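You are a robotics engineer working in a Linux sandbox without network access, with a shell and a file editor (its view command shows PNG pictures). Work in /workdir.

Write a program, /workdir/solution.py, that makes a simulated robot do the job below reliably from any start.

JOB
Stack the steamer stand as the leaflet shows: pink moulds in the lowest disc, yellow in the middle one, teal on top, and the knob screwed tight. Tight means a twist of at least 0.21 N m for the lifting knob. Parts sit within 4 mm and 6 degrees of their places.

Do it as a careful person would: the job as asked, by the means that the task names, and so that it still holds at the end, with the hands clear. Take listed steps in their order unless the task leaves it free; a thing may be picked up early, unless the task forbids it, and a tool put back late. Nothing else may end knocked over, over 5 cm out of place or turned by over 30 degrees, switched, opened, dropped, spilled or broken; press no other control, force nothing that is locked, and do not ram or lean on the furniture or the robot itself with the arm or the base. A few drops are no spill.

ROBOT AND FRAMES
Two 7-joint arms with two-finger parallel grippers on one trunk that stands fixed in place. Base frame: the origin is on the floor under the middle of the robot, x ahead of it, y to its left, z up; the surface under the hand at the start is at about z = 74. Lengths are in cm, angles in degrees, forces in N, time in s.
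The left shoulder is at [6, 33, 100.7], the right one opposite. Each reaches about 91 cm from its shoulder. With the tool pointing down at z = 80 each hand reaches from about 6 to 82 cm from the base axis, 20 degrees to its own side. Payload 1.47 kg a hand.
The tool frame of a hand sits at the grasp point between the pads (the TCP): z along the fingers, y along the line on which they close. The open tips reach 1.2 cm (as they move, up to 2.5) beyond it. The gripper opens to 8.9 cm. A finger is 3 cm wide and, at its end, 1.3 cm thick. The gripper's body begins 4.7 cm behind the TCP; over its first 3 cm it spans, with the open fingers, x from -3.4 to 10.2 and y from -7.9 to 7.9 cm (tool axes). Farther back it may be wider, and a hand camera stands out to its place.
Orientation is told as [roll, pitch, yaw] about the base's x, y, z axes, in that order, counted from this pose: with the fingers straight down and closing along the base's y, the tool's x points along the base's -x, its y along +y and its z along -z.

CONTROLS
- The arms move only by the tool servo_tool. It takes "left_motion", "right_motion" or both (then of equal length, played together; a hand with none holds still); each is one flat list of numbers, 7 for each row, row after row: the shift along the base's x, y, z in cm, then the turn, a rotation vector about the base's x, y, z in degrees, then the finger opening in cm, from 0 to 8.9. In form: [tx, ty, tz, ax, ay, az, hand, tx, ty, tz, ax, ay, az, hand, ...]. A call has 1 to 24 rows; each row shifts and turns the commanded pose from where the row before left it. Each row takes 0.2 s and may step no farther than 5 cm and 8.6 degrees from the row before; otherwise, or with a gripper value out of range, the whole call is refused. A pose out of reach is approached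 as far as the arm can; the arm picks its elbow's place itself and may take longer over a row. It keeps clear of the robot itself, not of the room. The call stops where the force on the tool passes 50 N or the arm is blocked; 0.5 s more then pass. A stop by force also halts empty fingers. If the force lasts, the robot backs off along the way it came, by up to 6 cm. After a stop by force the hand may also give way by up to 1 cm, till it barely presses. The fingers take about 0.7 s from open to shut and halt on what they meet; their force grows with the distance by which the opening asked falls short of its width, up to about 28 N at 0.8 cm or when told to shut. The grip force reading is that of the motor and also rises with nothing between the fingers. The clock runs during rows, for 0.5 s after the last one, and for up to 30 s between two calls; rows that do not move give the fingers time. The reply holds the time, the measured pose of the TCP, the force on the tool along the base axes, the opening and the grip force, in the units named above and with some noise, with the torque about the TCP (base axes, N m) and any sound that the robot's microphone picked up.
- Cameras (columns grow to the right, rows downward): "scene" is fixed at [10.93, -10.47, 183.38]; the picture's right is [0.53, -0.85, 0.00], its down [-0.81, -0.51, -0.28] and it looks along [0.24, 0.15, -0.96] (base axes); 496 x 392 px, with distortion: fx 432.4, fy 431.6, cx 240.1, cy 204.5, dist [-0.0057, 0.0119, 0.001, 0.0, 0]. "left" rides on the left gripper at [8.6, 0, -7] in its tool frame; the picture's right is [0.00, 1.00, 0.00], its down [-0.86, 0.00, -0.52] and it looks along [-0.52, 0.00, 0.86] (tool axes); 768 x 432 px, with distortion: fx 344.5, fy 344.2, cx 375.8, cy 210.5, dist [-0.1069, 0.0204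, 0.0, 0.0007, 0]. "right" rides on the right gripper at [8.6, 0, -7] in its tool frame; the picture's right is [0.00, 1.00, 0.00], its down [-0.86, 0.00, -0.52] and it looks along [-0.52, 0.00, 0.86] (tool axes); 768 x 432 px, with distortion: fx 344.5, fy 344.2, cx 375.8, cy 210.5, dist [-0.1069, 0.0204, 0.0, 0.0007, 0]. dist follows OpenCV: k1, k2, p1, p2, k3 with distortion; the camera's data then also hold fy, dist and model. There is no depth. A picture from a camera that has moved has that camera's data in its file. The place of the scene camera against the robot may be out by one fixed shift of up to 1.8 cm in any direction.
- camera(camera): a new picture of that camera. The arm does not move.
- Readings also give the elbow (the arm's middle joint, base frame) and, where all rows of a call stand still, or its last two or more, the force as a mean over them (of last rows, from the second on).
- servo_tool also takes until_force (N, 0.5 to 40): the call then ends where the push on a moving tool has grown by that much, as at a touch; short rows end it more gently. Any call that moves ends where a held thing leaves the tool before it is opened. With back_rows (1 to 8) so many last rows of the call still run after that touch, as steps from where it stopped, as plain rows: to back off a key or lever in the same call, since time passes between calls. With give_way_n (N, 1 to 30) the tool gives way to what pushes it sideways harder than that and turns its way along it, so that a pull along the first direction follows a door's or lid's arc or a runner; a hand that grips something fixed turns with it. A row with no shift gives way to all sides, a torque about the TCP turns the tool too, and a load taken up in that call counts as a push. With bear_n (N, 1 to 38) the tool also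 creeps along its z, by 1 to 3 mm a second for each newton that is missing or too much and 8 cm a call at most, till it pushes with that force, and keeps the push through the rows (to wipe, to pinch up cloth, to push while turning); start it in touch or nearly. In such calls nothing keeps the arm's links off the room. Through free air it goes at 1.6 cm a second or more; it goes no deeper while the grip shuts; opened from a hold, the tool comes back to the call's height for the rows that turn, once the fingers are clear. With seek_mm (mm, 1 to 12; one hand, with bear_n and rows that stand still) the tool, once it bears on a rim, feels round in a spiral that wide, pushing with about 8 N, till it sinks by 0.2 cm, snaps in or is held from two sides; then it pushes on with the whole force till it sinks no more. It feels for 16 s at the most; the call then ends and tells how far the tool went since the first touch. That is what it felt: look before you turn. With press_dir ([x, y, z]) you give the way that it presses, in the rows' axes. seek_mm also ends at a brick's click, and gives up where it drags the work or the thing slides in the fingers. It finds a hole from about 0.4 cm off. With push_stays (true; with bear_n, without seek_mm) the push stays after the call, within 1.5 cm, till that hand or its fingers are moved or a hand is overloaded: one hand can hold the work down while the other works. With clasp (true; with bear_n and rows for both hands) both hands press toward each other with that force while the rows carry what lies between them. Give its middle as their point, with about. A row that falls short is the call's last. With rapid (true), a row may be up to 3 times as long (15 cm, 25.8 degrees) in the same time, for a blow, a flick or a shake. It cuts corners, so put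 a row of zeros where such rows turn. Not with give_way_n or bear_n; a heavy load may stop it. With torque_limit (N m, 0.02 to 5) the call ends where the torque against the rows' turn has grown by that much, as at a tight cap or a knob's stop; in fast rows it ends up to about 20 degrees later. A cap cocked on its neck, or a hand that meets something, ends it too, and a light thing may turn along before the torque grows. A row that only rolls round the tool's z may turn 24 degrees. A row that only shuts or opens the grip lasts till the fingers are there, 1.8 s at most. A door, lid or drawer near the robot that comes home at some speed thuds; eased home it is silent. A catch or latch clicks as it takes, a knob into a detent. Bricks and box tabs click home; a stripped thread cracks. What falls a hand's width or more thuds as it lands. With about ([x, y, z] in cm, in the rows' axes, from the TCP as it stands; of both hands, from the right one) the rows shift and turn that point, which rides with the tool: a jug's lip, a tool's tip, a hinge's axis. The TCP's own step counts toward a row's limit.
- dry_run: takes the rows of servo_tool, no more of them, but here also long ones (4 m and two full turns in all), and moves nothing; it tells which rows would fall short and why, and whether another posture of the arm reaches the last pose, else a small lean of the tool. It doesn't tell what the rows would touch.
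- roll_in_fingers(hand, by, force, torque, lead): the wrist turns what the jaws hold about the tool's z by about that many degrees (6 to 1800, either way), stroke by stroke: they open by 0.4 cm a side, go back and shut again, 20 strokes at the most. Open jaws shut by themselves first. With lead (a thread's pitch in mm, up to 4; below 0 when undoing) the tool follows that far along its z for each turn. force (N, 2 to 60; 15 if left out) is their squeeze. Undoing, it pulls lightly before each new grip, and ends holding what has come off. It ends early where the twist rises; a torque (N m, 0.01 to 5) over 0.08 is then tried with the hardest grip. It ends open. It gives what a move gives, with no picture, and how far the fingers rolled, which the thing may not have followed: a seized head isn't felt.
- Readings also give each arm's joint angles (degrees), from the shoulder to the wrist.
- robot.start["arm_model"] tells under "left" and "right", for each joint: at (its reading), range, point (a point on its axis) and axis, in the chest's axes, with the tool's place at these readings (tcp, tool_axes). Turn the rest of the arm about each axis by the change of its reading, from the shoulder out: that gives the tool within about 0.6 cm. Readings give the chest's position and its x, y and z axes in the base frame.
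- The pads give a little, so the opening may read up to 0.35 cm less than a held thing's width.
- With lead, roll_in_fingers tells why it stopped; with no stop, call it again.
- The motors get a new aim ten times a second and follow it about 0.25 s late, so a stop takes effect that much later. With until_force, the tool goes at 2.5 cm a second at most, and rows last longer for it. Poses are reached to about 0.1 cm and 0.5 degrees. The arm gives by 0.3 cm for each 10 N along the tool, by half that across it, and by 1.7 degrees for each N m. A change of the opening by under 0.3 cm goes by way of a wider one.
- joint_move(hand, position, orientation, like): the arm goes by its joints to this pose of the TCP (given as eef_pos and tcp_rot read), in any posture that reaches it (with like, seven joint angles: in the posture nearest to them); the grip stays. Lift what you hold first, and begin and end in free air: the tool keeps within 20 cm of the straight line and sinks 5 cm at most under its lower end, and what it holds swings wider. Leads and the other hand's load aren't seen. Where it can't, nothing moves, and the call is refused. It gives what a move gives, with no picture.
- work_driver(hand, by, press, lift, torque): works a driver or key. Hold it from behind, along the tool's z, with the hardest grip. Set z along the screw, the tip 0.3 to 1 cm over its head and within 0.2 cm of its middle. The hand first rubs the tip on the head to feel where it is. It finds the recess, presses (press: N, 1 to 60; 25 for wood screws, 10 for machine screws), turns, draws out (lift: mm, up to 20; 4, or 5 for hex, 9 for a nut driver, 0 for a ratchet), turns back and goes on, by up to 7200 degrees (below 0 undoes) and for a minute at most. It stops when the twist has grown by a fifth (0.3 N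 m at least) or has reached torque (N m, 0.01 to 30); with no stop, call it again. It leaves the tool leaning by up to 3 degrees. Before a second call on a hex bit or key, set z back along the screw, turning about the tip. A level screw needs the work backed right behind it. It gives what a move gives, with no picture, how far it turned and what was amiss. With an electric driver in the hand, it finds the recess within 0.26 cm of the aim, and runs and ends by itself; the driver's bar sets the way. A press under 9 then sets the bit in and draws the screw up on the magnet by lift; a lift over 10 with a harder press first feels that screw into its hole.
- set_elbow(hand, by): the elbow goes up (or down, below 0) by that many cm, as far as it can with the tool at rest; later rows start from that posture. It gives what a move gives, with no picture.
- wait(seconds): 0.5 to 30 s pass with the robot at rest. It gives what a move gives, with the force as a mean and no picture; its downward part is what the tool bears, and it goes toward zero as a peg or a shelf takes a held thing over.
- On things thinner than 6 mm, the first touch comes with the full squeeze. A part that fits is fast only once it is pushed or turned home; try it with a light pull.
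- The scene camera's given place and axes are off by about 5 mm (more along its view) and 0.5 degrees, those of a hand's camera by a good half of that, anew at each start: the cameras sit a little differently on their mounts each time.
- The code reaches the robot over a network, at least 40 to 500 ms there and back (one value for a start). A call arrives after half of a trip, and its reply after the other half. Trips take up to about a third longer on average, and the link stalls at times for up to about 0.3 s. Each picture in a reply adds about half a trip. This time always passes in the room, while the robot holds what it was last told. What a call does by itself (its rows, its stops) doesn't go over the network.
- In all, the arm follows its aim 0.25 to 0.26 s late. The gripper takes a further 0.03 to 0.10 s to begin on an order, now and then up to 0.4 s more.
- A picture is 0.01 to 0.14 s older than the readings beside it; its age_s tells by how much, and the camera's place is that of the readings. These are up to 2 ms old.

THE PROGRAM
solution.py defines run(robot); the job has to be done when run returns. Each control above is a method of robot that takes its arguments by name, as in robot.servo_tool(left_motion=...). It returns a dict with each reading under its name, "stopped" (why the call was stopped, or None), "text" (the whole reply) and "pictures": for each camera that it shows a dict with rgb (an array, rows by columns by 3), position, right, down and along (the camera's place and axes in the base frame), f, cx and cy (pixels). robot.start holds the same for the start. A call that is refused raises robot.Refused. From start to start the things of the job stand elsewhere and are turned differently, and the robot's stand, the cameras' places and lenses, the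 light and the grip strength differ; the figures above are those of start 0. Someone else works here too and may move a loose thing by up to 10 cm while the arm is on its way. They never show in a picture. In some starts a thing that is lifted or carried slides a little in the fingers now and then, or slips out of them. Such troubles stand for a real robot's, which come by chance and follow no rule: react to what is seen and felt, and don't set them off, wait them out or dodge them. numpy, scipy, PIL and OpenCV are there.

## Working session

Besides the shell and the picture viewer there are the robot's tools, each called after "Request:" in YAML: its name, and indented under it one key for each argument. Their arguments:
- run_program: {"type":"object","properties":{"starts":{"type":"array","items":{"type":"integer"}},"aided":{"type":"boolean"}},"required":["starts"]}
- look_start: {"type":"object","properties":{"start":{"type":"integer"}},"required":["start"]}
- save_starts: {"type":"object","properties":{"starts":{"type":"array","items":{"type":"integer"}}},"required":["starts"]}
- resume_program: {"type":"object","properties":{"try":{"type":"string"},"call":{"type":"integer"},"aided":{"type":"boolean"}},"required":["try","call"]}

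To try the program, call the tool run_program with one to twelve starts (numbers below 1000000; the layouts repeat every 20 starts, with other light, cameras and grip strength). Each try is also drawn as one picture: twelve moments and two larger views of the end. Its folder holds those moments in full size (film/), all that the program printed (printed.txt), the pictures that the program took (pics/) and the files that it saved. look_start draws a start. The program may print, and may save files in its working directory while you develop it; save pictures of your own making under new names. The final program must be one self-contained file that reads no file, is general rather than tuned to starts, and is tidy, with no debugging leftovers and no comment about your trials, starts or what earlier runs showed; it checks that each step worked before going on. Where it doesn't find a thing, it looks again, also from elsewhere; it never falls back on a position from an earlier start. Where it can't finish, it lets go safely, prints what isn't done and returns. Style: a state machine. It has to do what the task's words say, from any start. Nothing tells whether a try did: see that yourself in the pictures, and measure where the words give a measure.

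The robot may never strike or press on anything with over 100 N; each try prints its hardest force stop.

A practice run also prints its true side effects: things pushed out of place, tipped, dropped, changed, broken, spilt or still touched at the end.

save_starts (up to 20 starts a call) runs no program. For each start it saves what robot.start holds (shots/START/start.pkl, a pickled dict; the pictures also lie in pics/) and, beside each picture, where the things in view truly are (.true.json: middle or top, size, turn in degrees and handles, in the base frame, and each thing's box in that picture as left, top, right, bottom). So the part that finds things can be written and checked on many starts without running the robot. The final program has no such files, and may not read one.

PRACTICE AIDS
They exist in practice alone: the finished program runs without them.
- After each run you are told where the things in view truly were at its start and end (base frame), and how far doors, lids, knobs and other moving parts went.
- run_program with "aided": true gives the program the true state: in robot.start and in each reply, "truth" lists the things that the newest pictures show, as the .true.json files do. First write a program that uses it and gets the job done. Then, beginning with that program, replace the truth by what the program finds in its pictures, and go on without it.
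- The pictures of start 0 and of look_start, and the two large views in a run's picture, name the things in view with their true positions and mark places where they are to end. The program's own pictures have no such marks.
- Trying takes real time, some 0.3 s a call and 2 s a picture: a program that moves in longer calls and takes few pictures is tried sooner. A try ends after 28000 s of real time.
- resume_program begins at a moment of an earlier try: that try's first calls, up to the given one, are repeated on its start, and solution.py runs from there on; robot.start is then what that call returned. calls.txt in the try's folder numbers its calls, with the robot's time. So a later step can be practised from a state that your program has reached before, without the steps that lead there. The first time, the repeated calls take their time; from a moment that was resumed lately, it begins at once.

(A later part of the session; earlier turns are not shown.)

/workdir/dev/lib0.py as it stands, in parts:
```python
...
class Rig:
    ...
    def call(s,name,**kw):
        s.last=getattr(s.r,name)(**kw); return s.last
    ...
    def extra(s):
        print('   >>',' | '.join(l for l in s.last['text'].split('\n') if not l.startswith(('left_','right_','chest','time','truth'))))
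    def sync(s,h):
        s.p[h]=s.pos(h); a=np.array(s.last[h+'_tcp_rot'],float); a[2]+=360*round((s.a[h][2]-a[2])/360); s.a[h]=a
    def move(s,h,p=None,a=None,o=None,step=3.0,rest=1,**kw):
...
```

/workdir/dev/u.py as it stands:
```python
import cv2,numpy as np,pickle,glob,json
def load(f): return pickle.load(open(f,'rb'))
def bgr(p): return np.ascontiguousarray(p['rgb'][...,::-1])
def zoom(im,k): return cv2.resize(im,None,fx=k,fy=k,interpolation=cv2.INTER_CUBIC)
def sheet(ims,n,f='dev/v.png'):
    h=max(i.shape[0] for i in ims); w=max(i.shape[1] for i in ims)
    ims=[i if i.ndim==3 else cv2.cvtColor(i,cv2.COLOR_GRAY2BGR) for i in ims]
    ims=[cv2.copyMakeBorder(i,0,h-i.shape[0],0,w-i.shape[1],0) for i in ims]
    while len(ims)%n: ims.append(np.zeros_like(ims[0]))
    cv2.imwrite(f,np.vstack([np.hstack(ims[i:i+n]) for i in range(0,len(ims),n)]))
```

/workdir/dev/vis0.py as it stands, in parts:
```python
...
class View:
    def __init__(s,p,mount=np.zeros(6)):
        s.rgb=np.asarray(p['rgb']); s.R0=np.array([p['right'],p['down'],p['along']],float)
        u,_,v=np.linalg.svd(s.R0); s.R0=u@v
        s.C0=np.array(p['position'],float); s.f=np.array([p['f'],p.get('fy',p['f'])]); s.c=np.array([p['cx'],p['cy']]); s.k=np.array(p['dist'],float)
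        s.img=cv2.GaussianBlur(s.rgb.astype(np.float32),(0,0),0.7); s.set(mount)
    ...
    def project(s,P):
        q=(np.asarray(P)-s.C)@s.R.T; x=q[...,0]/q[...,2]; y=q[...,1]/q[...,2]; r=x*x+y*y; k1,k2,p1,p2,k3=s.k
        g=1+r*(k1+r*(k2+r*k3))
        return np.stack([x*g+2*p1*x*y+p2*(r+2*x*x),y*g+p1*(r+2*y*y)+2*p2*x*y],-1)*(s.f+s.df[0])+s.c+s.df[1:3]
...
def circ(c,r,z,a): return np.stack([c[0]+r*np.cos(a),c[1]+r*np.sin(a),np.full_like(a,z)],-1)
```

View /workdir/dev/v.png

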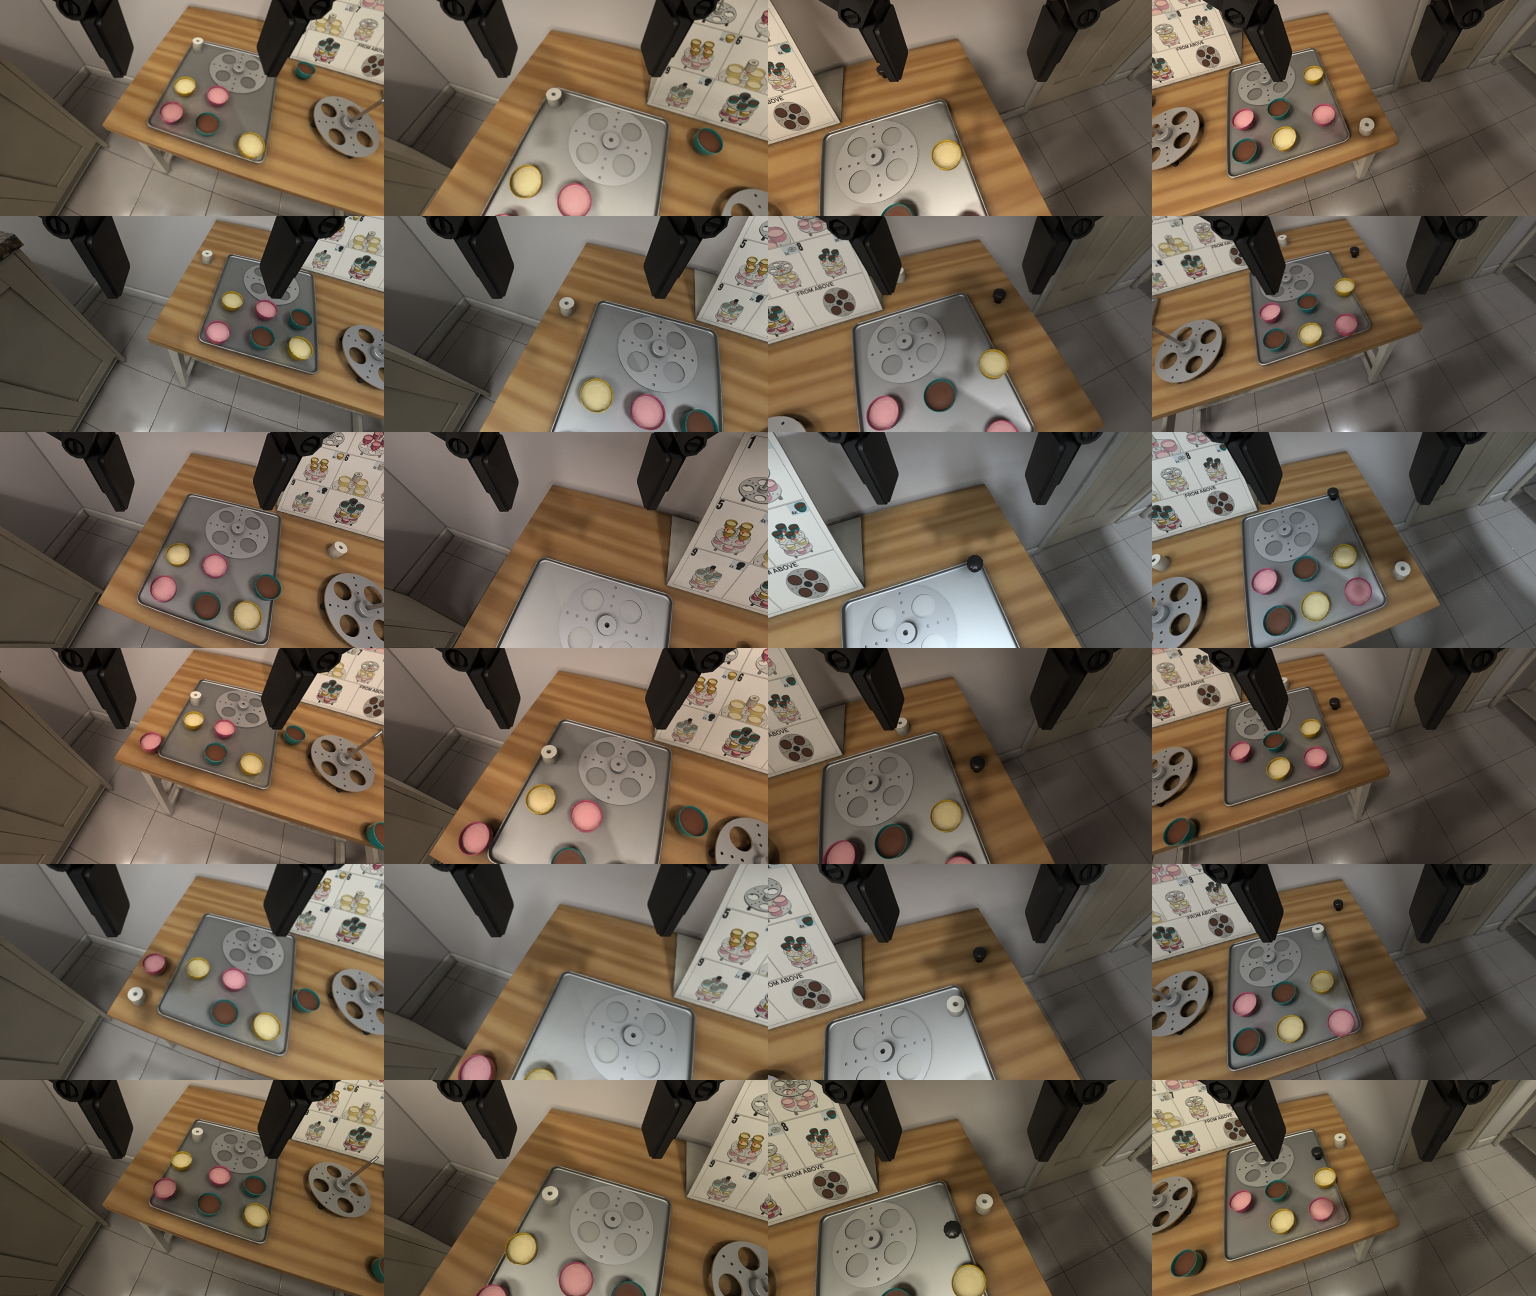

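```bash
cd /workdir
python3 -c "
from dev.u import *
for s in [39,36,31,25,23,27]:
  for n in ['CR1','CR2']:
    r=load(f'runs/006_start{s}/{n}.pkl')['reply']
    print(s,n,r['right_eef_pos'],r['right_tcp_rot'][2],r['right_joint angles'],r['right_elbow'],'L',r['left_elbow'])
r=load(f'runs/006_start39/SR2.pkl')['reply'];print(r['right_joint angles'],r['right_elbow'])
"; cat runs/006_start39/calls.txt | tail -8
```

```text
8 10.3 s camera
9 14.6 s servo_tool
10 14.7 s camera
11 18.8 s servo_tool
12 21.3 s servo_tool
13 21.4 s camera
14 23.4 s servo_tool
15 23.6 s cameraTraceback (most recent call last):
  File "<string>", line 6, in <module>
    print(s,n,r['right_eef_pos'],r['right_tcp_rot'][2],r['right_joint angles'],r['right_elbow'],'L',r['left_elbow'])
              ~^^^^^^^^^^^^^^^^^
KeyError: 'right_eef_pos'
```

View /workdir/runs/006_start39/film/11_24s.png

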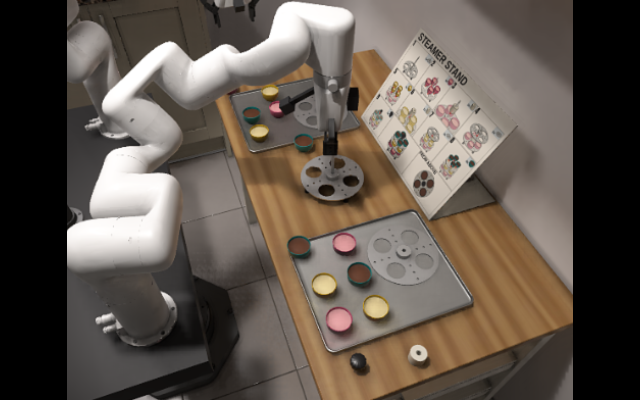

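```bash
cd /workdir; cat dev/lib0.py > solution.py; cat >> solution.py <<'E'
def run(robot):
    g=Rig(robot)
    def sh(h,tag=''):
        L=g.last; print(tag,L['time'],L[h+'_eef_pos'],L[h+'_tcp_rot'][2],L[h+'_joint angles'],L[h+'_elbow'],L['stopped'])
    g.show=sh
    sh('left'); sh('right'); h='right'
    print(robot.dry_run(right_motion=[-1,21.5,-4,0,0,0,8.9])['text'][:900])
    g.move(h,[54,-20,96]); g.extra()
    g.move(h,[54,-8.5,94]); g.extra()
    r=robot.dry_run(right_motion=[0,0,0,0,0,-90,8.9]); print(r['text'][:900],r.keys())
    for by in (5,10,10):
        g.call('set_elbow',hand=h,by=by); sh(h,'elbow'); g.extra()
    g.sync(h)
    g.move(h,[54,-8.5,94]); g.move(h,a=[0,0,-110]);g.move(h,a=[0,0,-200]);g.move(h,a=[0,0,-290]); g.move(h,a=[0,0,-110])
    g.move(h,[45,-40,94]);g.move(h,[54,-8.5,94]);g.move(h,[45,-40,94]);g.move(h,[54,-8.5,94])
E
```

```text
(no output)
```

Request:
resume_program:
  try: "runs/006_start39"
  call: 11

```text
start 39: the program ran to its end; ended at 56 s after 17 calls; force stops 0; side effects: none; picture: runs/007_start39/film.png
truly, at the start (base frame, cm): steamer stand middle [56.8, -9.5, 81.0], turned 97.0 degrees; pink cake mould middle [40.5, 38.3, 75.6], turned -159.0 degrees; pink cake mould middle [51.5, 21.5, 76.0], turned -90.0 degrees; pink cake mould middle [43.3, -48.1, 76.0], turned -90.0 degrees; pink cake mould middle [51.5, -30.9, 76.0], turned -90.0 degrees; spacer sleeve middle [54.7, 40.4, 75.5], turned 50.0 degrees; steamer disc middle [64.0, 18.7, 75.2], turned -90.0 degrees; yellow cake mould middle [43.3, 12.9, 76.0], turned -90.0 degrees; yellow cake mould middle [51.5, 30.1, 76.0], turned -90.0 degrees; yellow cake mould middle [43.3, -39.5, 76.0], turned -90.0 degrees; yellow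 cake mould middle [51.5, -48.1, 76.0], turned -90.0 degrees; spacer sleeve middle [55.4, -59.7, 75.5], turned -159.0 degrees; steamer disc middle [64.0, -36.7, 75.2], turned -90.0 degrees; teal cake mould middle [43.3, 21.5, 76.0], turned -90.0 degrees; teal cake mould middle [54.0, 5.3, 75.6], turned -115.0 degrees; teal cake mould middle [41.4, -28.2, 76.0], turned 60.0 degrees
truly, at the end (base frame, cm): steamer stand middle [56.8, -9.5, 81.0], turned 97.0 degrees; pink cake mould middle [40.5, 38.3, 75.6], turned -159.0 degrees; pink cake mould middle [51.5, 21.5, 76.0], turned -90.0 degrees; pink cake mould middle [43.3, -48.1, 76.0], turned -90.0 degrees; pink cake mould middle [51.5, -30.9, 76.0], turned -90.0 degrees; spacer sleeve middle [54.7, 40.4, 75.5], turned 50.0 degrees; steamer disc middle [64.0, 18.7, 75.2], turned -90.0 degrees; yellow cake mould middle [43.3, 12.9, 76.0], turned -90.0 degrees; yellow cake mould middle [51.5, 30.1, 76.0], turned -90.0 degrees; yellow cake mould middle [43.3, -39.5, 76.0], turned -90.0 degrees; yellow cake mould middle [51.5, -48.1, 76.0], turned -90.0 degrees; spacer sleeve middle [55.4, -59.7, 75.5], turned -159.0 degrees; steamer disc middle [64.0, -36.7, 75.2], turned -90.0 degrees; teal cake mould middle [43.3, 21.5, 76.0], turned -90.0 degrees; teal cake mould middle [54.0, 5.3, 75.6], turned -115.0 degrees; teal cake mould middle [41.4, -28.2, 76.0], turned 60.0 degrees
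2 [54.07, -13.67, 94.76] -19.9 [-104.6, -95.4, 57.6, 100.9, 88.9, 122.5, 175.5] [17.6, -5.99, 100.75] None
   >> right hand out of reach, approached as far as the arm can: row 4 (row 4: joint 7 at its end (1 is at the shoulder); short by 0.8 cm and 0.0 degrees) | right joints allow a turn about the tool's z of: [0.0, -350.0]
right hand would fall short: row 1 (row 1: joint 7 at its end (1 is at the shoulder); short by 0.0 cm and 90.0 degrees; another posture of the arm reaches the last pose) dict_keys(['stopped', 'text', 'right hand would fall short', 'pictures'])
elbow 23.2 [54.02, -13.7, 94.78] -20.0 [-104.1, -94.1, 58.6, 100.9, 87.9, 121.6, 175.5] [17.79, -5.52, 101.17] None
   >> right hand out of reach, approached as far as the arm can: row 1
elbow 24.1 [54.03, -13.71, 94.79] -20.0 [-104.1, -94.1, 58.6, 100.9, 88.0, 121.6, 175.5] [17.79, -5.52, 101.17] None
   >> right hand out of reach, approached as far as the arm can: row 1
elbow 25.0 [54.03, -13.71, 94.79] -20.0 [-104.1, -94.1, 58.6, 100.9, 88.0, 121.6, 175.5] [17.79, -5.52, 101.17] None
   >> right hand out of reach, approached as far as the arm can: row 1
move [54.  -8.5 94. ] [ -0.1   0.1 -20. ] 25.9 [54.04, -13.7, 94.73] -20.0 [-104.7, -95.2, 57.7, 101.0, 89.0, 122.7, 175.5] [18.02, -5.64, 100.77] None
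move [54.  -8.5 94. ] [   0.    0. -110.] 27.1 [54.01, -13.7, 94.68] -20.0 [-106.1, -97.3, 55.7, 101.0, 91.1, 125.0, 175.5] [18.5, -5.82, 99.81] None
move [54.  -8.5 94. ] [   0.    0. -200.] 28.3 [53.94, -13.63, 94.59] -20.0 [-105.8, -97.5, 55.8, 101.3, 91.1, 125.0, 175.5] [18.36, -5.83, 99.91] None
move [54.  -8.5 94. ] [   0.    0. -290.] 29.5 [53.88, -13.8, 94.59] -20.0 [-105.8, -97.5, 55.8, 101.5, 91.0, 125.0, 175.3] [18.36, -5.83, 99.91] None
move [54.  -8.5 94. ] [   0.    0. -110.] 38.1 [53.83, -13.75, 94.59] 160.0 [-105.7, -97.5, 55.8, 101.8, 91.1, 125.0, -4.7] [17.95, -5.73, 99.74] None
move [ 45. -40.  94.] [   0.    0. -110.] 42.5 [44.86, -45.23, 94.71] 160.0 [-125.8, -92.4, 59.3, 123.9, 73.7, 116.7, -53.0] [27.01, -11.7, 102.22] None
move [54.  -8.5 94. ] [   0.    0. -110.] 46.9 [53.86, -13.79, 94.68] 160.0 [-104.4, -95.3, 57.7, 101.7, 89.0, 122.7, -4.8] [17.55, -5.66, 100.87] None
move [ 45. -40.  94.] [   0.    0. -110.] 51.4 [44.78, -45.19, 94.61] 160.0 [-125.6, -92.4, 59.4, 124.3, 73.7, 116.5, -53.0] [27.01, -12.02, 102.03] None
move [54.  -8.5 94. ] [   0.    0. -110.] 55.8 [53.85, -13.85, 94.61] 160.0 [-104.1, -95.0, 58.2, 101.8, 88.6, 122.2, -4.9] [17.46, -5.7, 100.73] None
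```

```bash
cd /workdir; head -c 2800 runs/007*/printed.txt
```

```text
 18.6 [45.01, 38.09, 97.97] 89.9 [27.8, -18.0, -32.1, 130.3, -10.3, 65.4, -88.8] [2.74, 37.89, 129.9] None
 18.6 [54.92, -30.1, 98.05] -19.8 [-101.7, -43.0, 84.2, 107.7, 43.2, 80.9, 171.8] [14.97, -14.7, 122.6] None
right hand would fall short: row 1 (row 1: joint 7 at its end (1 is at the shoulder); short by 5.3 cm and 0.0 degrees; another posture of the arm reaches the last pose)
move [ 54. -20.  96.] [ -0.2  -0.1 -19.8] 20.8 [53.94, -19.86, 95.85] -19.8 [-94.6, -60.6, 79.1, 106.8, 58.6, 90.8, 175.2] [13.02, -8.53, 115.88] None
   >> right joints allow a turn about the tool's z of: [0.0, -360.0]
move [54.  -8.5 94. ] [ -0.2  -0.1 -19.8] 22.2 [54.07, -13.67, 94.76] -19.9 [-104.6, -95.4, 57.6, 100.9, 88.9, 122.5, 175.5] [17.6, -5.99, 100.75] None
   >> right hand out of reach, approached as far as the arm can: row 4 (row 4: joint 7 at its end (1 is at the shoulder); short by 0.8 cm and 0.0 degrees) | right joints allow a turn about the tool's z of: [0.0, -350.0]
right hand would fall short: row 1 (row 1: joint 7 at its end (1 is at the shoulder); short by 0.0 cm and 90.0 degrees; another posture of the arm reaches the last pose) dict_keys(['stopped', 'text', 'right hand would fall short', 'pictures'])
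elbow 23.2 [54.02, -13.7, 94.78] -20.0 [-104.1, -94.1, 58.6, 100.9, 87.9, 121.6, 175.5] [17.79, -5.52, 101.17] None
   >> right hand out of reach, approached as far as the arm can: row 1
elbow 24.1 [54.03, -13.71, 94.79] -20.0 [-104.1, -94.1, 58.6, 100.9, 88.0, 121.6, 175.5] [17.79, -5.52, 101.17] None
   >> right hand out of reach, approached as far as the arm can: row 1
elbow 25.0 [54.03, -13.71, 94.79] -20.0 [-104.1, -94.1, 58.6, 100.9, 88.0, 121.6, 175.5] [17.79, -5.52, 101.17] None
   >> right hand out of reach, approached as far as the arm can: row 1
move [54.  -8.5 94. ] [ -0.1   0.1 -20. ] 25.9 [54.04, -13.7, 94.73] -20.0 [-104.7, -95.2, 57.7, 101.0, 89.0, 122.7, 175.5] [18.02, -5.64, 100.77] None
move [54.  -8.5 94. ] [   0.    0. -110.] 27.1 [54.01, -13.7, 94.68] -20.0 [-106.1, -97.3, 55.7, 101.0, 91.1, 125.0, 175.5] [18.5, -5.82, 99.81] None
move [54.  -8.5 94. ] [   0.    0. -200.] 28.3 [53.94, -13.63, 94.59] -20.0 [-105.8, -97.5, 55.8, 101.3, 91.1, 125.0, 175.5] [18.36, -5.83, 99.91] None
move [54.  -8.5 94. ] [   0.    0. -290.] 29.5 [53.88, -13.8, 94.59] -20.0 [-105.8, -97.5, 55.8, 101.5, 91.0, 125.0, 175.3] [18.36, -5.83, 99.91] None
move [54.  -8.5 94. ] [   0.    0. -110.] 38.1 [53.83, -13.75, 94.59] 160.0 [-105.7, -97.5, 55.8, 101.8, 91.1, 125.0, -4.7] [17.95, -5.73, 99.74] None
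move [ 45. -40.  94.] [   0.    0. -110.] 42.5 [44.86, -45.23, 94.71] 160.0 [-125.8, -92.4, 59.3, 123.9, 73.7, 116.7, -53.0] [27.01, -11.7, 102.22] None
move [54.  -8.5 94. ] [   0.    0. -110.] 46.9 [53.86, -13.79, 94.68] 160.0 [-104.4, -95.3, 57.7, 101.7, 89
```

```bash
cd /workdir
python3 -c "
from dev.u import *
for s in range(20):
    r=load(f'shots/{s}/start.pkl')
    print(s,*[(np.round(r[h+'_joint angles']).astype(int).tolist(),int(r[h+'_elbow'][2])) for h in ('left','right')])
"
```

```text
0 ([50, -11, -21, 113, -4, 78, -150], 130) ([79, -35, -47, 125, -25, 81, -138], 126)
1 ([38, -20, -16, 126, -6, 73, -155], 130) ([77, -38, -45, 125, -26, 84, -139], 126)
2 ([40, -14, -14, 116, -3, 78, -153], 130) ([112, -39, -87, 100, -39, 84, -149], 123)
3 ([107, -36, -88, 102, -36, 81, -154], 124) ([57, -19, -18, 119, -6, 80, -139], 129)
4 ([61, -30, -23, 121, -11, 87, -139], 128) ([56, -10, -26, 111, -5, 78, -149], 130)
5 ([40, -14, -14, 122, -4, 71, -153], 130) ([85, -24, -51, 118, -19, 79, -139], 128)
6 ([40, -10, -13, 122, -2, 68, -152], 130) ([73, -45, -40, 122, -27, 95, -139], 124)
7 ([29, 0, 4, 107, 0, 73, -146], 129) ([-104, -28, 86, 103, 28, 81, 156], 126)
8 ([40, -11, -13, 118, -2, 72, -152], 130) ([76, -39, -43, 122, -26, 89, -139], 125)
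9 ([39, -15, -14, 115, -4, 80, -153], 130) ([82, -29, -47, 116, -21, 84, -139], 127)
10 ([51, -17, -13, 114, -4, 83, -141], 130) ([67, -29, -50, 124, -23, 77, -154], 128)
11 ([39, -17, -15, 120, -4, 76, -154], 130) ([58, -24, -20, 117, -8, 86, -140], 129)
12 ([40, -13, -2, 116, 0, 77, -142], 130) ([64, -28, -47, 121, -21, 80, -156], 128)
13 ([28, -4, 2, 113, 0, 70, -149], 130) ([116, -44, -89, 97, -44, 85, -148], 121)
14 ([61, -20, -22, 117, -7, 82, -138], 130) ([83, -24, -51, 123, -19, 74, -140], 129)
15 ([28, -1, 6, 107, 0, 74, -147], 130) ([-57, -26, 43, 128, 18, 73, 158], 128)
16 ([38, -18, -14, 116, -4, 81, -155], 130) ([90, -45, -56, 122, -36, 88, -135], 123)
17 ([27, -2, 4, 114, 0, 68, -148], 130) ([78, -38, -42, 116, -24, 93, -139], 126)
18 ([82, -47, -45, 124, -31, 92, -134], 123) ([30, -5, 0, 114, 0, 71, -150], 130)
19 ([28, -1, 5, 111, 0, 70, -147], 129) ([60, -37, -43, 123, -24, 86, -155], 126)
```

```bash
cd /workdir
cat > dev/d.py <<'E'
from u import *; from vis0 import *
x=load('dev/x0.pkl'); d='runs/004_start0/'
def V(n):
    f=glob.glob(d+'P%02d_*.pkl'%n)[0]; return View(load(f),x[8:14] if '_l_' in f else x[14:20])
def show(v,c,arcs,half,k):
    p=v.project([*c[:2],c[2]+2]).round().astype(int)
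    im=cv2.copyMakeBorder(v.rgb[...,::-1],half,half,half,half,0)[p[1]:p[1]+2*half,p[0]:p[0]+2*half].copy()
    im=zoom(im,k); im=np.clip(255*(im/255.)**0.8,0,255).astype(np.uint8)
    for r,z in arcs:
        q=(v.project(circ(c[:2],r,c[2]+z,np.linspace(0,6.28,36)))-p+half+.5)*k-.5
        for a in q: cv2.circle(im,tuple(a.round().astype(int)),1,(255,0,0),-1)
    return im[::-1,::-1]
M=[(2.65,3.2),(2.45,2.6),(2.55,1.3)]
S=[(1.65,3),(1.65,0),(.5,3)]
K=[(1.52,2.75),(1.52,1.6),(.92,0)]
def raw(n): 
    im=V(n).rgb[150:400,250:500,::-1]; return zoom(np.clip(255*(im/255.)**0.65,0,255).astype(np.uint8),2)[::-1,::-1]
sheet([show(V(1),[32.6,42.6,74.4],M,83,3),show(V(53),[33,-22.3,74.4],M,83,3),show(V(17),[34.6,-48.8,74],S,50,5),raw(54),raw(70),raw(71)],3)
E
python3 dev/d.py
```

```text
(no output)
```

View /workdir/dev/v.png

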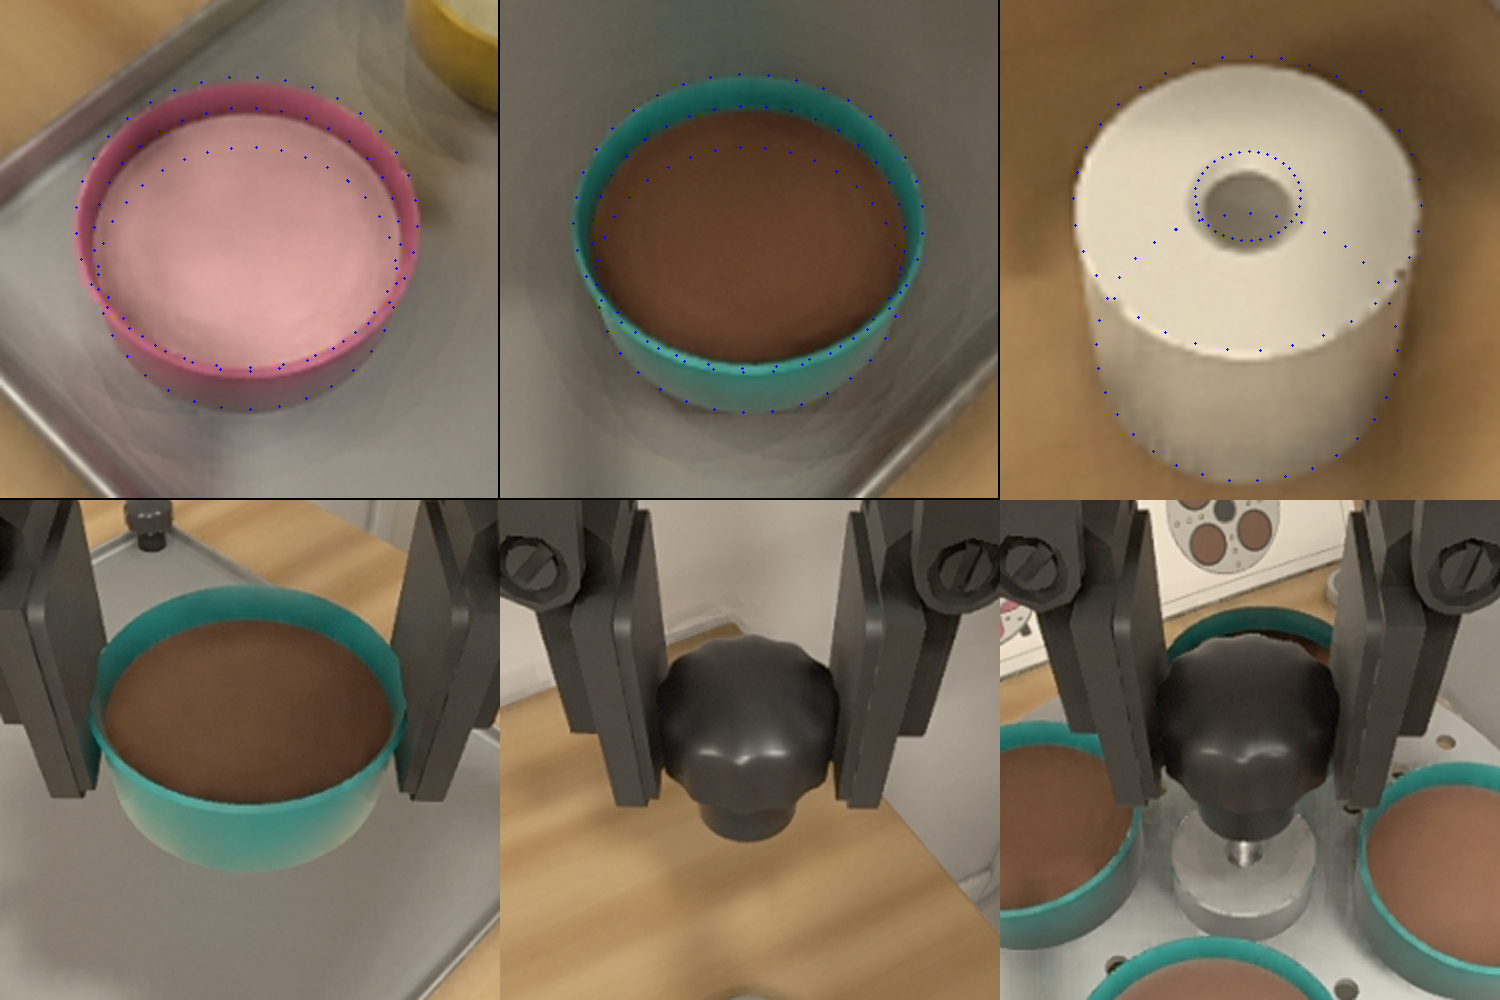

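```bash
cd /workdir; cat > dev/head.py <<'E'
"""Stack the steamer stand: moulds, sleeves and discs tier by tier, then screw on the knob.

Lengths are in cm, angles in degrees, forces in N. A pose is a 4 x 4 matrix; a part's frame has
its origin in the middle of its foot and its z along its axis.
"""
import math
from collections import namedtuple
from dataclasses import dataclass

import cv2
import numpy as np
from scipy.optimize import least_squares
from scipy.spatial.transform import Rotation

E
cat > dev/geom.py <<'E'
# ---------------------------------------------------------------- poses

UP = np.array([0.0, 0.0, 1.0])


def turn(vector):
    return Rotation.from_rotvec(vector, degrees=True).as_matrix()


def pose_at(position, rotation=np.eye(3)):
    pose = np.eye(4)
    pose[:3, :3], pose[:3, 3] = rotation, position
    return pose


def carry(pose, points):
    return np.asarray(points, float) @ pose[:3, :3].T + pose[:3, 3]


def nudged(pose, step):
    """The pose shifted by step[:3] and turned about its own origin by step[3:]."""
    return pose_at(pose[:3, 3] + step[:3], turn(step[3:]) @ pose[:3, :3])


def heading(angle):
    return np.array([math.cos(math.radians(angle)), math.sin(math.radians(angle)), 0.0])


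def bearing(vector):
    return math.degrees(math.atan2(vector[1], vector[0]))


def wrap(angle, period=360.0):
    return (angle + period / 2) % period - period / 2


def tilt_of(pose):
    return math.degrees(math.acos(np.clip(pose[2, 2], -1, 1)))


def apart(a, b):
    """Distance on the table between two points."""
    return math.hypot(a[0] - b[0], a[1] - b[1])


# ---------------------------------------------------------------- the parts and the gripper

TABLE_Z = 74.0
TRAY_FLOOR = 0.4
PLATE_R, PLATE_H = 8.25, 0.3
HOLE_RING, HOLE_R = 5.1, 2.13
HUB_R, HUB_H = 1.65, 1.6
SLEEVE_H = 3.0
MOULD_R, MOULD_H, MOULD_FOOT = 2.65, 3.2, 1.2
KNOB_R, KNOB_H = 1.55, 3.15
LEG_H = 2.0
TIER_H = HUB_H + SLEEVE_H
ROD_R, ROD_H = 0.36, 11.9

FAR, NEAR, ROUND = -1, 1, 0
Arc = namedtuple("Arc", "r z side x y", defaults=(0.0, 0.0))
Drum = namedtuple("Drum", "r z0 z1")
Shape = namedtuple("Shape", "arcs walls solids radius height")


def plate_shape(solids):
    arcs = [Arc(PLATE_R, PLATE_H, FAR), Arc(PLATE_R, 0.0, NEAR),
            Arc(HUB_R, HUB_H, ROUND), Arc(HUB_R, PLATE_H, NEAR), Arc(0.43, HUB_H, ROUND)]
    for quarter in range(4):
        arcs.append(Arc(HOLE_R, PLATE_H, ROUND, *(HOLE_RING * heading(90 * quarter))[:2]))
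        arcs += [Arc(0.25, PLATE_H, ROUND, *(r * heading(90 * quarter + 45))[:2]) for r in (3.6, 5.4, 7.2)]
    return Shape(arcs, [], [Drum(PLATE_R, 0.0, PLATE_H), Drum(HUB_R, PLATE_H, HUB_H)] + solids, PLATE_R, HUB_H)


MOULD = Shape([Arc(2.63, 3.18, FAR), Arc(2.43, 2.55, FAR), Arc(2.5, 3.2, NEAR), Arc(2.55, 1.3, NEAR)],
              [], [Drum(2.6, 1.3, 2.5), Drum(1.9, 0.0, 1.3)], MOULD_R, MOULD_H)
SLEEVE = Shape([Arc(1.63, 3.0, ROUND), Arc(1.63, 0.0, NEAR), Arc(0.43, 2.85, FAR)],
               [Drum(1.65, 0.2, 2.8)], [Drum(1.65, 0.0, 2.8)], HUB_R, SLEEVE_H)
KNOB = Shape([Arc(1.52, 2.75, FAR), Arc(1.5, 1.6, NEAR), Arc(0.92, 0.0, NEAR)],
             [Drum(1.55, 1.7, 2.7), Drum(0.95, 0.1, 1.5)], [Drum(1.52, 1.6, 2.75)], KNOB_R, KNOB_H)
DISC = plate_shape([])
STAND = plate_shape([Drum(ROD_R + 0.15, HUB_H - 0.2, ROD_H), Drum(0.6, HUB_H - 0.1, HUB_H + 0.1)])
COLOURS = ("pink", "yellow", "teal")
SHAPES = {"pink": MOULD, "yellow": MOULD, "teal": MOULD, "sleeve": SLEEVE, "knob": KNOB,
          "disc": DISC, "stand": STAND}

WIDE_OPEN = 8.9


def tip_reach(opening):
    """How far the finger tips stand out beyond the TCP."""
    return float(np.interp(opening, [0.0, 3.3, 5.3, 6.5, 8.9], [2.45, 2.46, 2.21, 2.0, 1.21]))


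def finger_boxes(opening):
    """The fingers and their knuckles as (low corner, high corner) in the tool frame."""
    tip, y = tip_reach(opening), opening / 2
    one = [((-1.55, y, tip - 6.0), (1.55, y + 1.0, tip)),
           ((-1.3, y, tip - 6.0), (1.3, y + 1.7, tip - 1.0)),
           ((-1.75, y + 0.3, tip - 9.0), (1.75, y + 2.7, tip - 4.1))]
    other = [((lo[0], -hi[1], lo[2]), (hi[0], -lo[1], hi[2])) for lo, hi in one]
    return [(np.array(lo), np.array(hi)) for lo, hi in one + other]


E
cat > dev/vision.py <<'E'
# ---------------------------------------------------------------- pictures

def sample(image, pixels, mode=cv2.INTER_LINEAR):
    pixels = np.asarray(pixels, np.float32)
    flat = pixels.reshape(1, -1, 2) if pixels.ndim < 3 else pixels
    found = cv2.remap(image, flat[..., 0], flat[..., 1], mode, borderMode=cv2.BORDER_REPLICATE)
    return found.reshape(pixels.shape[:-1] + image.shape[2:])


def edge_tensor(rgb, blur):
    """Per pixel: squared colour gradient, and the two parts of its doubled-angle direction."""
    smooth = cv2.GaussianBlur(np.sqrt(rgb.astype(np.float32) + 6), (0, 0), blur)
    gx, gy = cv2.Scharr(smooth, -1, 1, 0) / 32, cv2.Scharr(smooth, -1, 0, 1) / 32
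    xx, yy, xy = (gx * gx).sum(-1), (gy * gy).sum(-1), (gx * gy).sum(-1)
    return np.dstack([xx + yy, xx - yy, 2 * xy])


def across(tensor, normals):
    """The share of sampled edge tensors that runs across the given normals."""
    nx, ny = normals[..., 0], normals[..., 1]
    return tensor[..., 1] * (nx * nx - ny * ny) + tensor[..., 2] * 2 * nx * ny


def behind_drum(eye, points, drum):
    """Which of the points a drum hides from the eye; all are given in the drum's frame."""
    rays = eye - points
    rise = np.where(np.abs(rays[:, 2]) < 1e-9, 1e-9, rays[:, 2])
    t0, t1 = (drum.z0 + 0.03 - points[:, 2]) / rise, (drum.z1 - 0.03 - points[:, 2]) / rise
    low, high = np.maximum(np.minimum(t0, t1), 0), np.minimum(np.maximum(t0, t1), 1)
    nearest = -(points[:, :2] * rays[:, :2]).sum(1) / ((rays[:, :2] ** 2).sum(1) + 1e-9)
    t = np.clip(nearest, low, np.maximum(high, low))
    return (high > low) & (np.linalg.norm(points[:, :2] + t[:, None] * rays[:, :2], axis=1) < drum.r - 0.08)


class View:
    """A hand camera's picture, with the place of the camera and of the fingers."""

    def __init__(self, picture, tool, opening, mount):
        self.rgb = np.asarray(picture["rgb"])
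        self.tool, self.opening = tool, opening
        u, _, v = np.linalg.svd(np.array([picture[k] for k in ("right", "down", "along")], float))
        self.told = pose_at(picture["position"], (u @ v).T)
        self.focal = np.array([picture["f"], picture.get("fy", picture["f"])])
        self.middle = np.array([picture["cx"], picture["cy"]])
        self.dist = np.array(picture.get("dist", np.zeros(5)), float)
        self.tensor = edge_tensor(self.rgb, 0.7)
        self.faint = 5 * float(np.median(self.tensor[..., 0])) + 4e-4
        self.remount(mount)

    def remount(self, mount):
        """Correct the told camera pose by a shift and a turn in its own frame."""
        self.camera = self.told @ nudged(np.eye(4), mount)
        self.eye = self.camera[:3, 3]

    def local(self, points):
        return (np.asarray(points, float) - self.eye) @ self.camera[:3, :3]

    def project(self, points):
        q = self.local(points)
        depth = np.maximum(q[..., 2], 0.1)
        x, y = np.clip(q[..., 0] / depth, -4, 4), np.clip(q[..., 1] / depth, -4, 4)
        k1, k2, p1, p2, k3 = self.dist
        r = x * x + y * y
        gain = 1 + r * (k1 + r * (k2 + r * k3))
        bent = [x * gain + 2 * p1 * x * y + p2 * (r + 2 * x * x), y * gain + p1 * (r + 2 * y * y) + 2 * p2 * x * y]
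        return np.stack(bent, -1) * self.focal + self.middle

    def sees(self, points, blockers=()):
        """Which points lie in the picture and are hidden neither by a finger nor by a (pose, drums) blocker."""
        pixels = self.project(points)
        seen = (self.local(points)[:, 2] > 1) & (pixels > 3).all(1) & (pixels < np.array(self.rgb.shape[1::-1]) - 4).all(1)
        to_tool = np.linalg.inv(self.tool)
        eye = carry(to_tool, self.eye)
        step = 1 / (carry(to_tool, points) - eye + 1e-9)
        for low, high in finger_boxes(self.opening):
            t0, t1 = (low - eye) * step, (high - eye) * step
            enter, leave = np.minimum(t0, t1).max(1), np.maximum(t0, t1).min(1)
            seen &= ~((enter < leave) & (enter > 0) & (enter < 0.98))
        for pose, drums in blockers:
            back = np.linalg.inv(pose)
            for drum in drums:
                seen &= ~behind_drum(carry(back, self.eye), carry(back, points), drum)
        return seen

    def colours(self, points, blockers=()):
        """The colours at those of the points that are in sight."""
        points = points[self.sees(points, blockers)]
        return sample(self.rgb, self.project(points)).astype(float) if len(points) else np.zeros((0, 3))


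def ring(r, z, count=24):
    angles = np.linspace(0, 2 * np.pi, count, endpoint=False)
    return np.c_[r * np.cos(angles), r * np.sin(angles), np.full(count, z)]


# ---------------------------------------------------------------- fitting a shape to a picture

Outline = namedtuple("Outline", "points pixels normals share")
Fit = namedtuple("Fit", "pose quality share")
FLAT = np.array([3.0, 3.0, 0.3, 0.01, 0.01, 10.0])
LOOSE = np.array([3.0, 3.0, 3.0, 10.0, 10.0, 10.0])


def outline(view, shape, pose, blockers=()):
    """The shape's visible edge points (in its frame), their pixels and normals, and the share in sight."""
    eye = carry(np.linalg.inv(pose), view.eye)
    points, tangents = [], []
    for arc in shape.arcs:
        spokes = ring(1.0, 0.0, int(8 + 16 * arc.r))
        rim = spokes * arc.r + (arc.x, arc.y, arc.z)
        facing = ((eye - rim) * spokes).sum(1) / np.linalg.norm(eye - rim, axis=1)
        keep = facing * arc.side >= 0.05 * (arc.side == NEAR)
        points.append(rim[keep])
        tangents.append(np.cross(UP, spokes[keep]))
    for wall in shape.walls:
        if math.hypot(*eye[:2]) > 1.5 * wall.r:
            spread = math.degrees(math.acos(wall.r / math.hypot(*eye[:2])))
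            heights = np.arange(wall.z0, wall.z1, 0.3)[:, None]
            for side in (-1, 1):
                points.append(wall.r * heading(bearing(eye) + side * spread) + heights * UP)
                tangents.append(np.ones_like(heights) * UP)
    points, tangents = np.vstack(points), np.vstack(tangents)
    free = np.ones(len(points), bool)
    for drum in shape.solids:
        free &= ~behind_drum(eye, points, drum)
    keep = free & view.sees(carry(pose, points), blockers)
    pixels = view.project(carry(pose, points[keep]))
    along = view.project(carry(pose, points[keep] + 0.01 * tangents[keep])) - pixels
    normals = along[:, ::-1] * (1, -1) / (np.linalg.norm(along, axis=1, keepdims=True) + 1e-9)
    return Outline(points[keep], pixels, normals, keep.sum() / max(free.sum(), 1))


def nearest_edges(view, line, reach):
    """For each outline point: the offset of the best edge along its normal, and that edge's weight."""
    offsets = np.arange(-2 * reach - 1, 2 * reach + 1.01, 0.5)
    probes = line.pixels[:, None] + offsets[None, :, None] * line.normals[:, None]
    power = np.maximum(across(sample(view.tensor, probes, cv2.INTER_CUBIC), line.normals[:, None]), 0)
    slope = np.sqrt(power)
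    before, here, after = slope[:, :-2], slope[:, 1:-1], slope[:, 2:]
    peaks = (here >= before) & (here > after)
    strength = here / (here + 2 * math.sqrt(view.faint))
    best = (peaks * strength * np.exp(-0.5 * (offsets[1:-1] / reach) ** 2)).argmax(1)
    pick = np.arange(len(best)), best
    fraction = 0.25 * (before - after)[pick] / np.minimum((before - 2 * here + after)[pick], -1e-9)
    return offsets[1:-1][best] + np.clip(fraction, -0.25, 0.25), (peaks * strength)[pick]


def refine(view, shape, pose, spread=FLAT, blockers=(), reaches=(3.0, 2.0, 1.5, 1.0, 1.0)):
    """Pull the shape onto the picture's edges; spread tells how far each part of the pose may be out."""
    total = np.zeros(6)
    for reach in reaches:
        line = outline(view, shape, pose, blockers)
        if len(line.points) < 20:
            return Fit(pose, 0.0, line.share)
        offsets, weights = nearest_edges(view, line, reach)
        slopes = np.stack([((view.project(carry(nudged(pose, 0.01 * unit), line.points)) - line.pixels)
                            * line.normals).sum(1) / 0.01 for unit in np.eye(6)], 1)
        step, trust = np.zeros(6), np.diag(2.0 / spread ** 2)
        for _ in range(6):
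            firm = weights / (1 + ((offsets - slopes @ step) / (0.5 * reach)) ** 2)
            step = np.linalg.solve(slopes.T @ (slopes * firm[:, None]) + trust, slopes.T @ (firm * offsets) - trust @ total)
        pose, total = nudged(pose, step), total + step
    agree = np.exp(-0.5 * ((offsets - slopes @ step) / 0.8) ** 2)
    return Fit(pose, float(np.mean(agree * np.minimum(weights / 0.5, 1))), line.share)


def best_poses(view, shape, poses, count=1, blockers=(), blur=1.5):
    """The few poses, out of many that lie close together, whose outlines match the picture best."""
    line = outline(view, shape, poses[len(poses) // 2], blockers)
    if len(line.points) < 20:
        return []
    field = cv2.GaussianBlur(view.tensor / (view.tensor[..., :1] + 2 * view.faint), (0, 0), blur)
    poses = np.array(poses)
    points = np.einsum("pij,nj->pni", poses[:, :3, :3], line.points) + poses[:, None, :3, 3]
    scores = across(sample(field, view.project(points)), line.normals).mean(1)
    chosen = []
    for index in np.argsort(-scores):
        if all(np.linalg.norm(points[index] - points[other], axis=1).mean() > 0.25 for other in chosen):
            chosen.append(index)
            if len(chosen) == count:
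                break
    return list(poses[chosen])


E
cat > dev/env.py <<'E'
import os,sys
from u import *
for f in ['head','geom','vision','find','motion','task']:
    if os.path.exists(f'/workdir/dev/{f}.py'): exec(compile(open(f'/workdir/dev/{f}.py').read(),f+'.py','exec'))
np.set_printoptions(precision=2,suppress=True,linewidth=170)
_C=pose_at([8.6,0,-7],np.array([[0,1,0],[-0.8564,0,-0.5162],[-0.5162,0,0.8564]]).T)
def mk(p,opening=8.9,mount=np.zeros(6)):
    if isinstance(p,str): p=load(p)
    cam=pose_at(p['position'],np.array([p['right'],p['down'],p['along']]).T)
    return View(p,p.get('tool',cam@np.linalg.inv(_C)),p.get('opening',opening),p.get('mount',mount))
def draw(v,shape,pose,im=None,k=1,col=(0,255,0),blockers=()):
    if im is None: im=zoom(v.rgb[...,::-1].copy(),k)
    for q in outline(v,shape,pose,blockers).pixels:
        cv2.circle(im,tuple((((q+.5)*k-.5)*8).round().astype(int)),6,col,-1,shift=3)
    return im
def crop(v,shape,pose,size=300,blockers=(),gam=0.8):
    px=outline(v,shape,pose,blockers).pixels
    if len(px)<3: return np.zeros((size,size,3),np.uint8)
    c=(px.max(0)+px.min(0))/2; h=(px.max(0)-px.min(0)).max()*0.65; k=size/(2*h)
    M=np.array([[k,0,size/2-k*c[0]],[0,k,size/2-k*c[1]]])
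    im=cv2.warpAffine(v.rgb[...,::-1].copy(),M,(size,size),flags=cv2.INTER_CUBIC); im=(255*(im/255.)**gam).astype(np.uint8)
    for q in px: cv2.circle(im,tuple(((q*k+M[:,2])*8).round().astype(int)),7,(255,0,0),-1,shift=3)
    return np.ascontiguousarray(im[::-1,::-1])
E
cat > dev/d.py <<'E'
from env import *
x=load('dev/x0.pkl'); d='runs/004_start0/'
cv=lambda m: np.r_[m[:3],-m[3:]]
mL,mR=cv(x[8:14]),cv(x[14:20])
# fix the z gauge: plate top is at 76.3
for m in (mL,mR): m[:3]+=0.155*np.array([0,0.5162,-0.8564])
pickle.dump((mL,mR),open('dev/m0.pkl','wb'))
def V(n,o):
    f=glob.glob(d+'P%02d_*.pkl'%n)[0]; return mk(f,o,mL if '_l_' in f else mR)
v=V(54,5.2); im=v.rgb[...,::-1].copy(); ims=[]
for v in (V(54,5.2),mk('runs/003_start0/S0.pkl',8.9,mR),V(18,3.2)):
    X,Y=np.meshgrid(np.arange(-1.3,1.3,.012),np.arange(-.7,.8,.012)); P=carry(v.camera,np.c_[X.ravel(),Y.ravel(),np.ones(X.size)]*40)
    im=(255*(v.rgb[...,::-1]/255.)**.6).astype(np.uint8)
    for q in v.project(P[~v.sees(P)]).round().astype(int):
        if 0<=q[0]<768 and 0<=q[1]<432: im[q[1],q[0]]=(0,0,255)
    ims.append(im[230:,80:688])
def fitprofile(shape,obs,name):
    for it in range(4):
        data=[]
        for i,(v,p,sp) in enumerate(obs):
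            p=refine(v,shape,p,sp).pose; obs[i]=(v,p,sp)
            for j,a in enumerate(shape.arcs):
                l=outline(v,shape._replace(arcs=[a],walls=[]),p)
                if len(l.points)<3: continue
                o,w=nearest_edges(v,l,1.5); data.append((i,j,l,l.pixels+o[:,None]*l.normals,w))
        A=np.array([[a.r,a.z] for a in shape.arcs]); n=A.size
        def res(y):
            B=y[:n].reshape(-1,2); r=[(B-A0).ravel()*W]
            for i,j,l,e,w in data:
                v,p,sp=obs[i]; P=l.points.copy(); P[:,:2]*=B[j,0]/A[j,0]; P[:,2]=B[j,1]
                r.append(((v.project(carry(nudged(p,y[n+6*i:n+6*i+6]),P))-e)*l.normals).sum(1)*w)
            r.append(y[n:]/np.concatenate([o[2] for o in obs]))
            return np.concatenate(r)
        if it==0: A0=A.copy(); W=np.full(n,2.)
        y=least_squares(res,np.r_[A.ravel(),np.zeros(6*len(obs))],loss='soft_l1',f_scale=.4).x
        shape=shape._replace(arcs=[a._replace(r=b[0],z=b[1]) for a,b in zip(shape.arcs,y[:n].reshape(-1,2))])
    print(name,y[:n].reshape(-1,2).tolist() and np.round(y[:n].reshape(-1,2),2).tolist())
    print([ (np.round(p[:3,3],2).tolist(),round(refine(v,shape,p,sp).quality,2)) for v,p,sp in obs][:7]); return shape
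Z=np.array([3,3,.003,.003,.003,1])
def near(v,shape,p):
    return best_poses(v,shape,[pose_at(np.array(p)+[a,b,0]) for a in np.arange(-.5,.51,.1) for b in np.arange(-.5,.51,.1)])[0]
obs=[]
for n,c in [(1,(32.6,42.6)),(1,(40.9,34.2)),(5,(40.9,34.2)),(9,(33.3,-38.1)),(9,(33.3,-29.5)),(13,(41.5,-20.9)),(27,(32.9,25.4)),(35,(33.3,-29.5)),(39,(41.5,-38.1)),(53,(33,-22.3)),(57,(41.5,-29.5)),(61,(32.2,33.3)),(65,(39.8,22.5))]:
    v=V(n,7.1); obs.append((v,near(v,MOULD,[*c,74.4]),Z))
v=mk('runs/002_start0/a_stand1.pkl',8.9,mL)
for c in [(39.8,22.5),(41.5,-20.9)]: obs.append((v,near(v,MOULD,[*c,74.4]),Z))
for n in (3,7,11,15,29,37,55,59):
    v=V(n,5.1); obs.append((v,near(v,MOULD,v.tool[:3,3]-[0,0,4.1]),np.array([3,3,.1,.3,.3,1])))
M=fitprofile(MOULD,obs,'mould'); ims2=[crop(v,M,p) for v,p,s in obs[-3:]]
obs=[]
for v,c in [(V(17,5.1),(34.6,-48.8)),(V(43,5.1),(55.7,5.7)),(mk('runs/003_start0/S0.pkl',8.9,mR),(34.6,-48.8)),(mk('runs/003_start0/L0.pkl',8.9,mL),(55.7,5.7)),(V(16,6.6),(55.7,5.7)),(V(29,5.1),(55.7,5.7)),(V(20,3.2),(55.7,5.7))]:
    obs.append((v,near(v,SLEEVE,[*c,74.0]),Z))
for n in (18,19,44,45):
    v=V(n,3.2); obs.append((v,near(v,SLEEVE,v.tool[:3,3]-[0,0,4.06]),np.array([3,3,.1,.3,.3,1])))
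M=fitprofile(SLEEVE,obs,'sleeve'); ims2+=[crop(v,M,p) for v,p,s in obs[-1:]]
obs=[]
for v in [V(69,4.9)]+[mk(f'runs/003_start0/K{i}.pkl',8.9,mR) for i in range(3)]: obs.append((v,near(v,KNOB,[61.53,-41.7,74.4]),Z))
for n in (70,71):
    v=V(n,3.1); obs.append((v,near(v,KNOB,v.tool[:3,3]-[0,0,3.96]),np.array([3,3,.1,.3,.3,1])))
M=fitprofile(KNOB,obs,'knob'); ims2+=[crop(v,M,p) for v,p,s in obs[-3:-1]]
cv2.imwrite('dev/v.png',np.vstack([np.hstack([zoom(i,600/608)[:199,:600] for i in ims]),np.hstack(ims2)]))
E
python3 dev/d.py
```

```text
mould [[2.63, 3.21], [2.5, 2.52], [2.56, 3.11], [2.55, 1.24]]
[([32.61, 42.6, 74.4], 0.86), ([40.95, 34.13, 74.4], 0.78), ([40.99, 34.15, 74.4], 0.83), ([33.34, -38.17, 74.4], 0.81), ([33.4, -29.54, 74.4], 0.85), ([41.57, -20.94, 74.4], 0.82), ([32.95, 25.38, 74.4], 0.86)]
sleeve [[1.64, 3.01], [1.63, 0.08], [0.43, 2.91]]
[([34.6, -48.79, 74.0], 0.95), ([55.7, 5.7, 74.0], 0.93), ([34.6, -48.79, 74.0], 0.92), ([55.71, 5.57, 74.0], 0.83), ([55.69, 5.63, 74.0], 0.86), ([55.72, 5.62, 74.0], 0.96), ([55.74, 5.6, 74.0], 0.86)]
knob [[1.49, 2.95], [1.53, 1.8], [0.97, 0.1]]
[([61.53, -41.66, 74.4], 0.72), ([61.51, -41.66, 74.4], 0.73), ([61.51, -41.7, 74.4], 0.8), ([61.39, -41.68, 74.4], 0.76), ([61.27, -41.5, 89.97], 0.75), ([41.34, 1.61, 88.72], 0.69)]
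```

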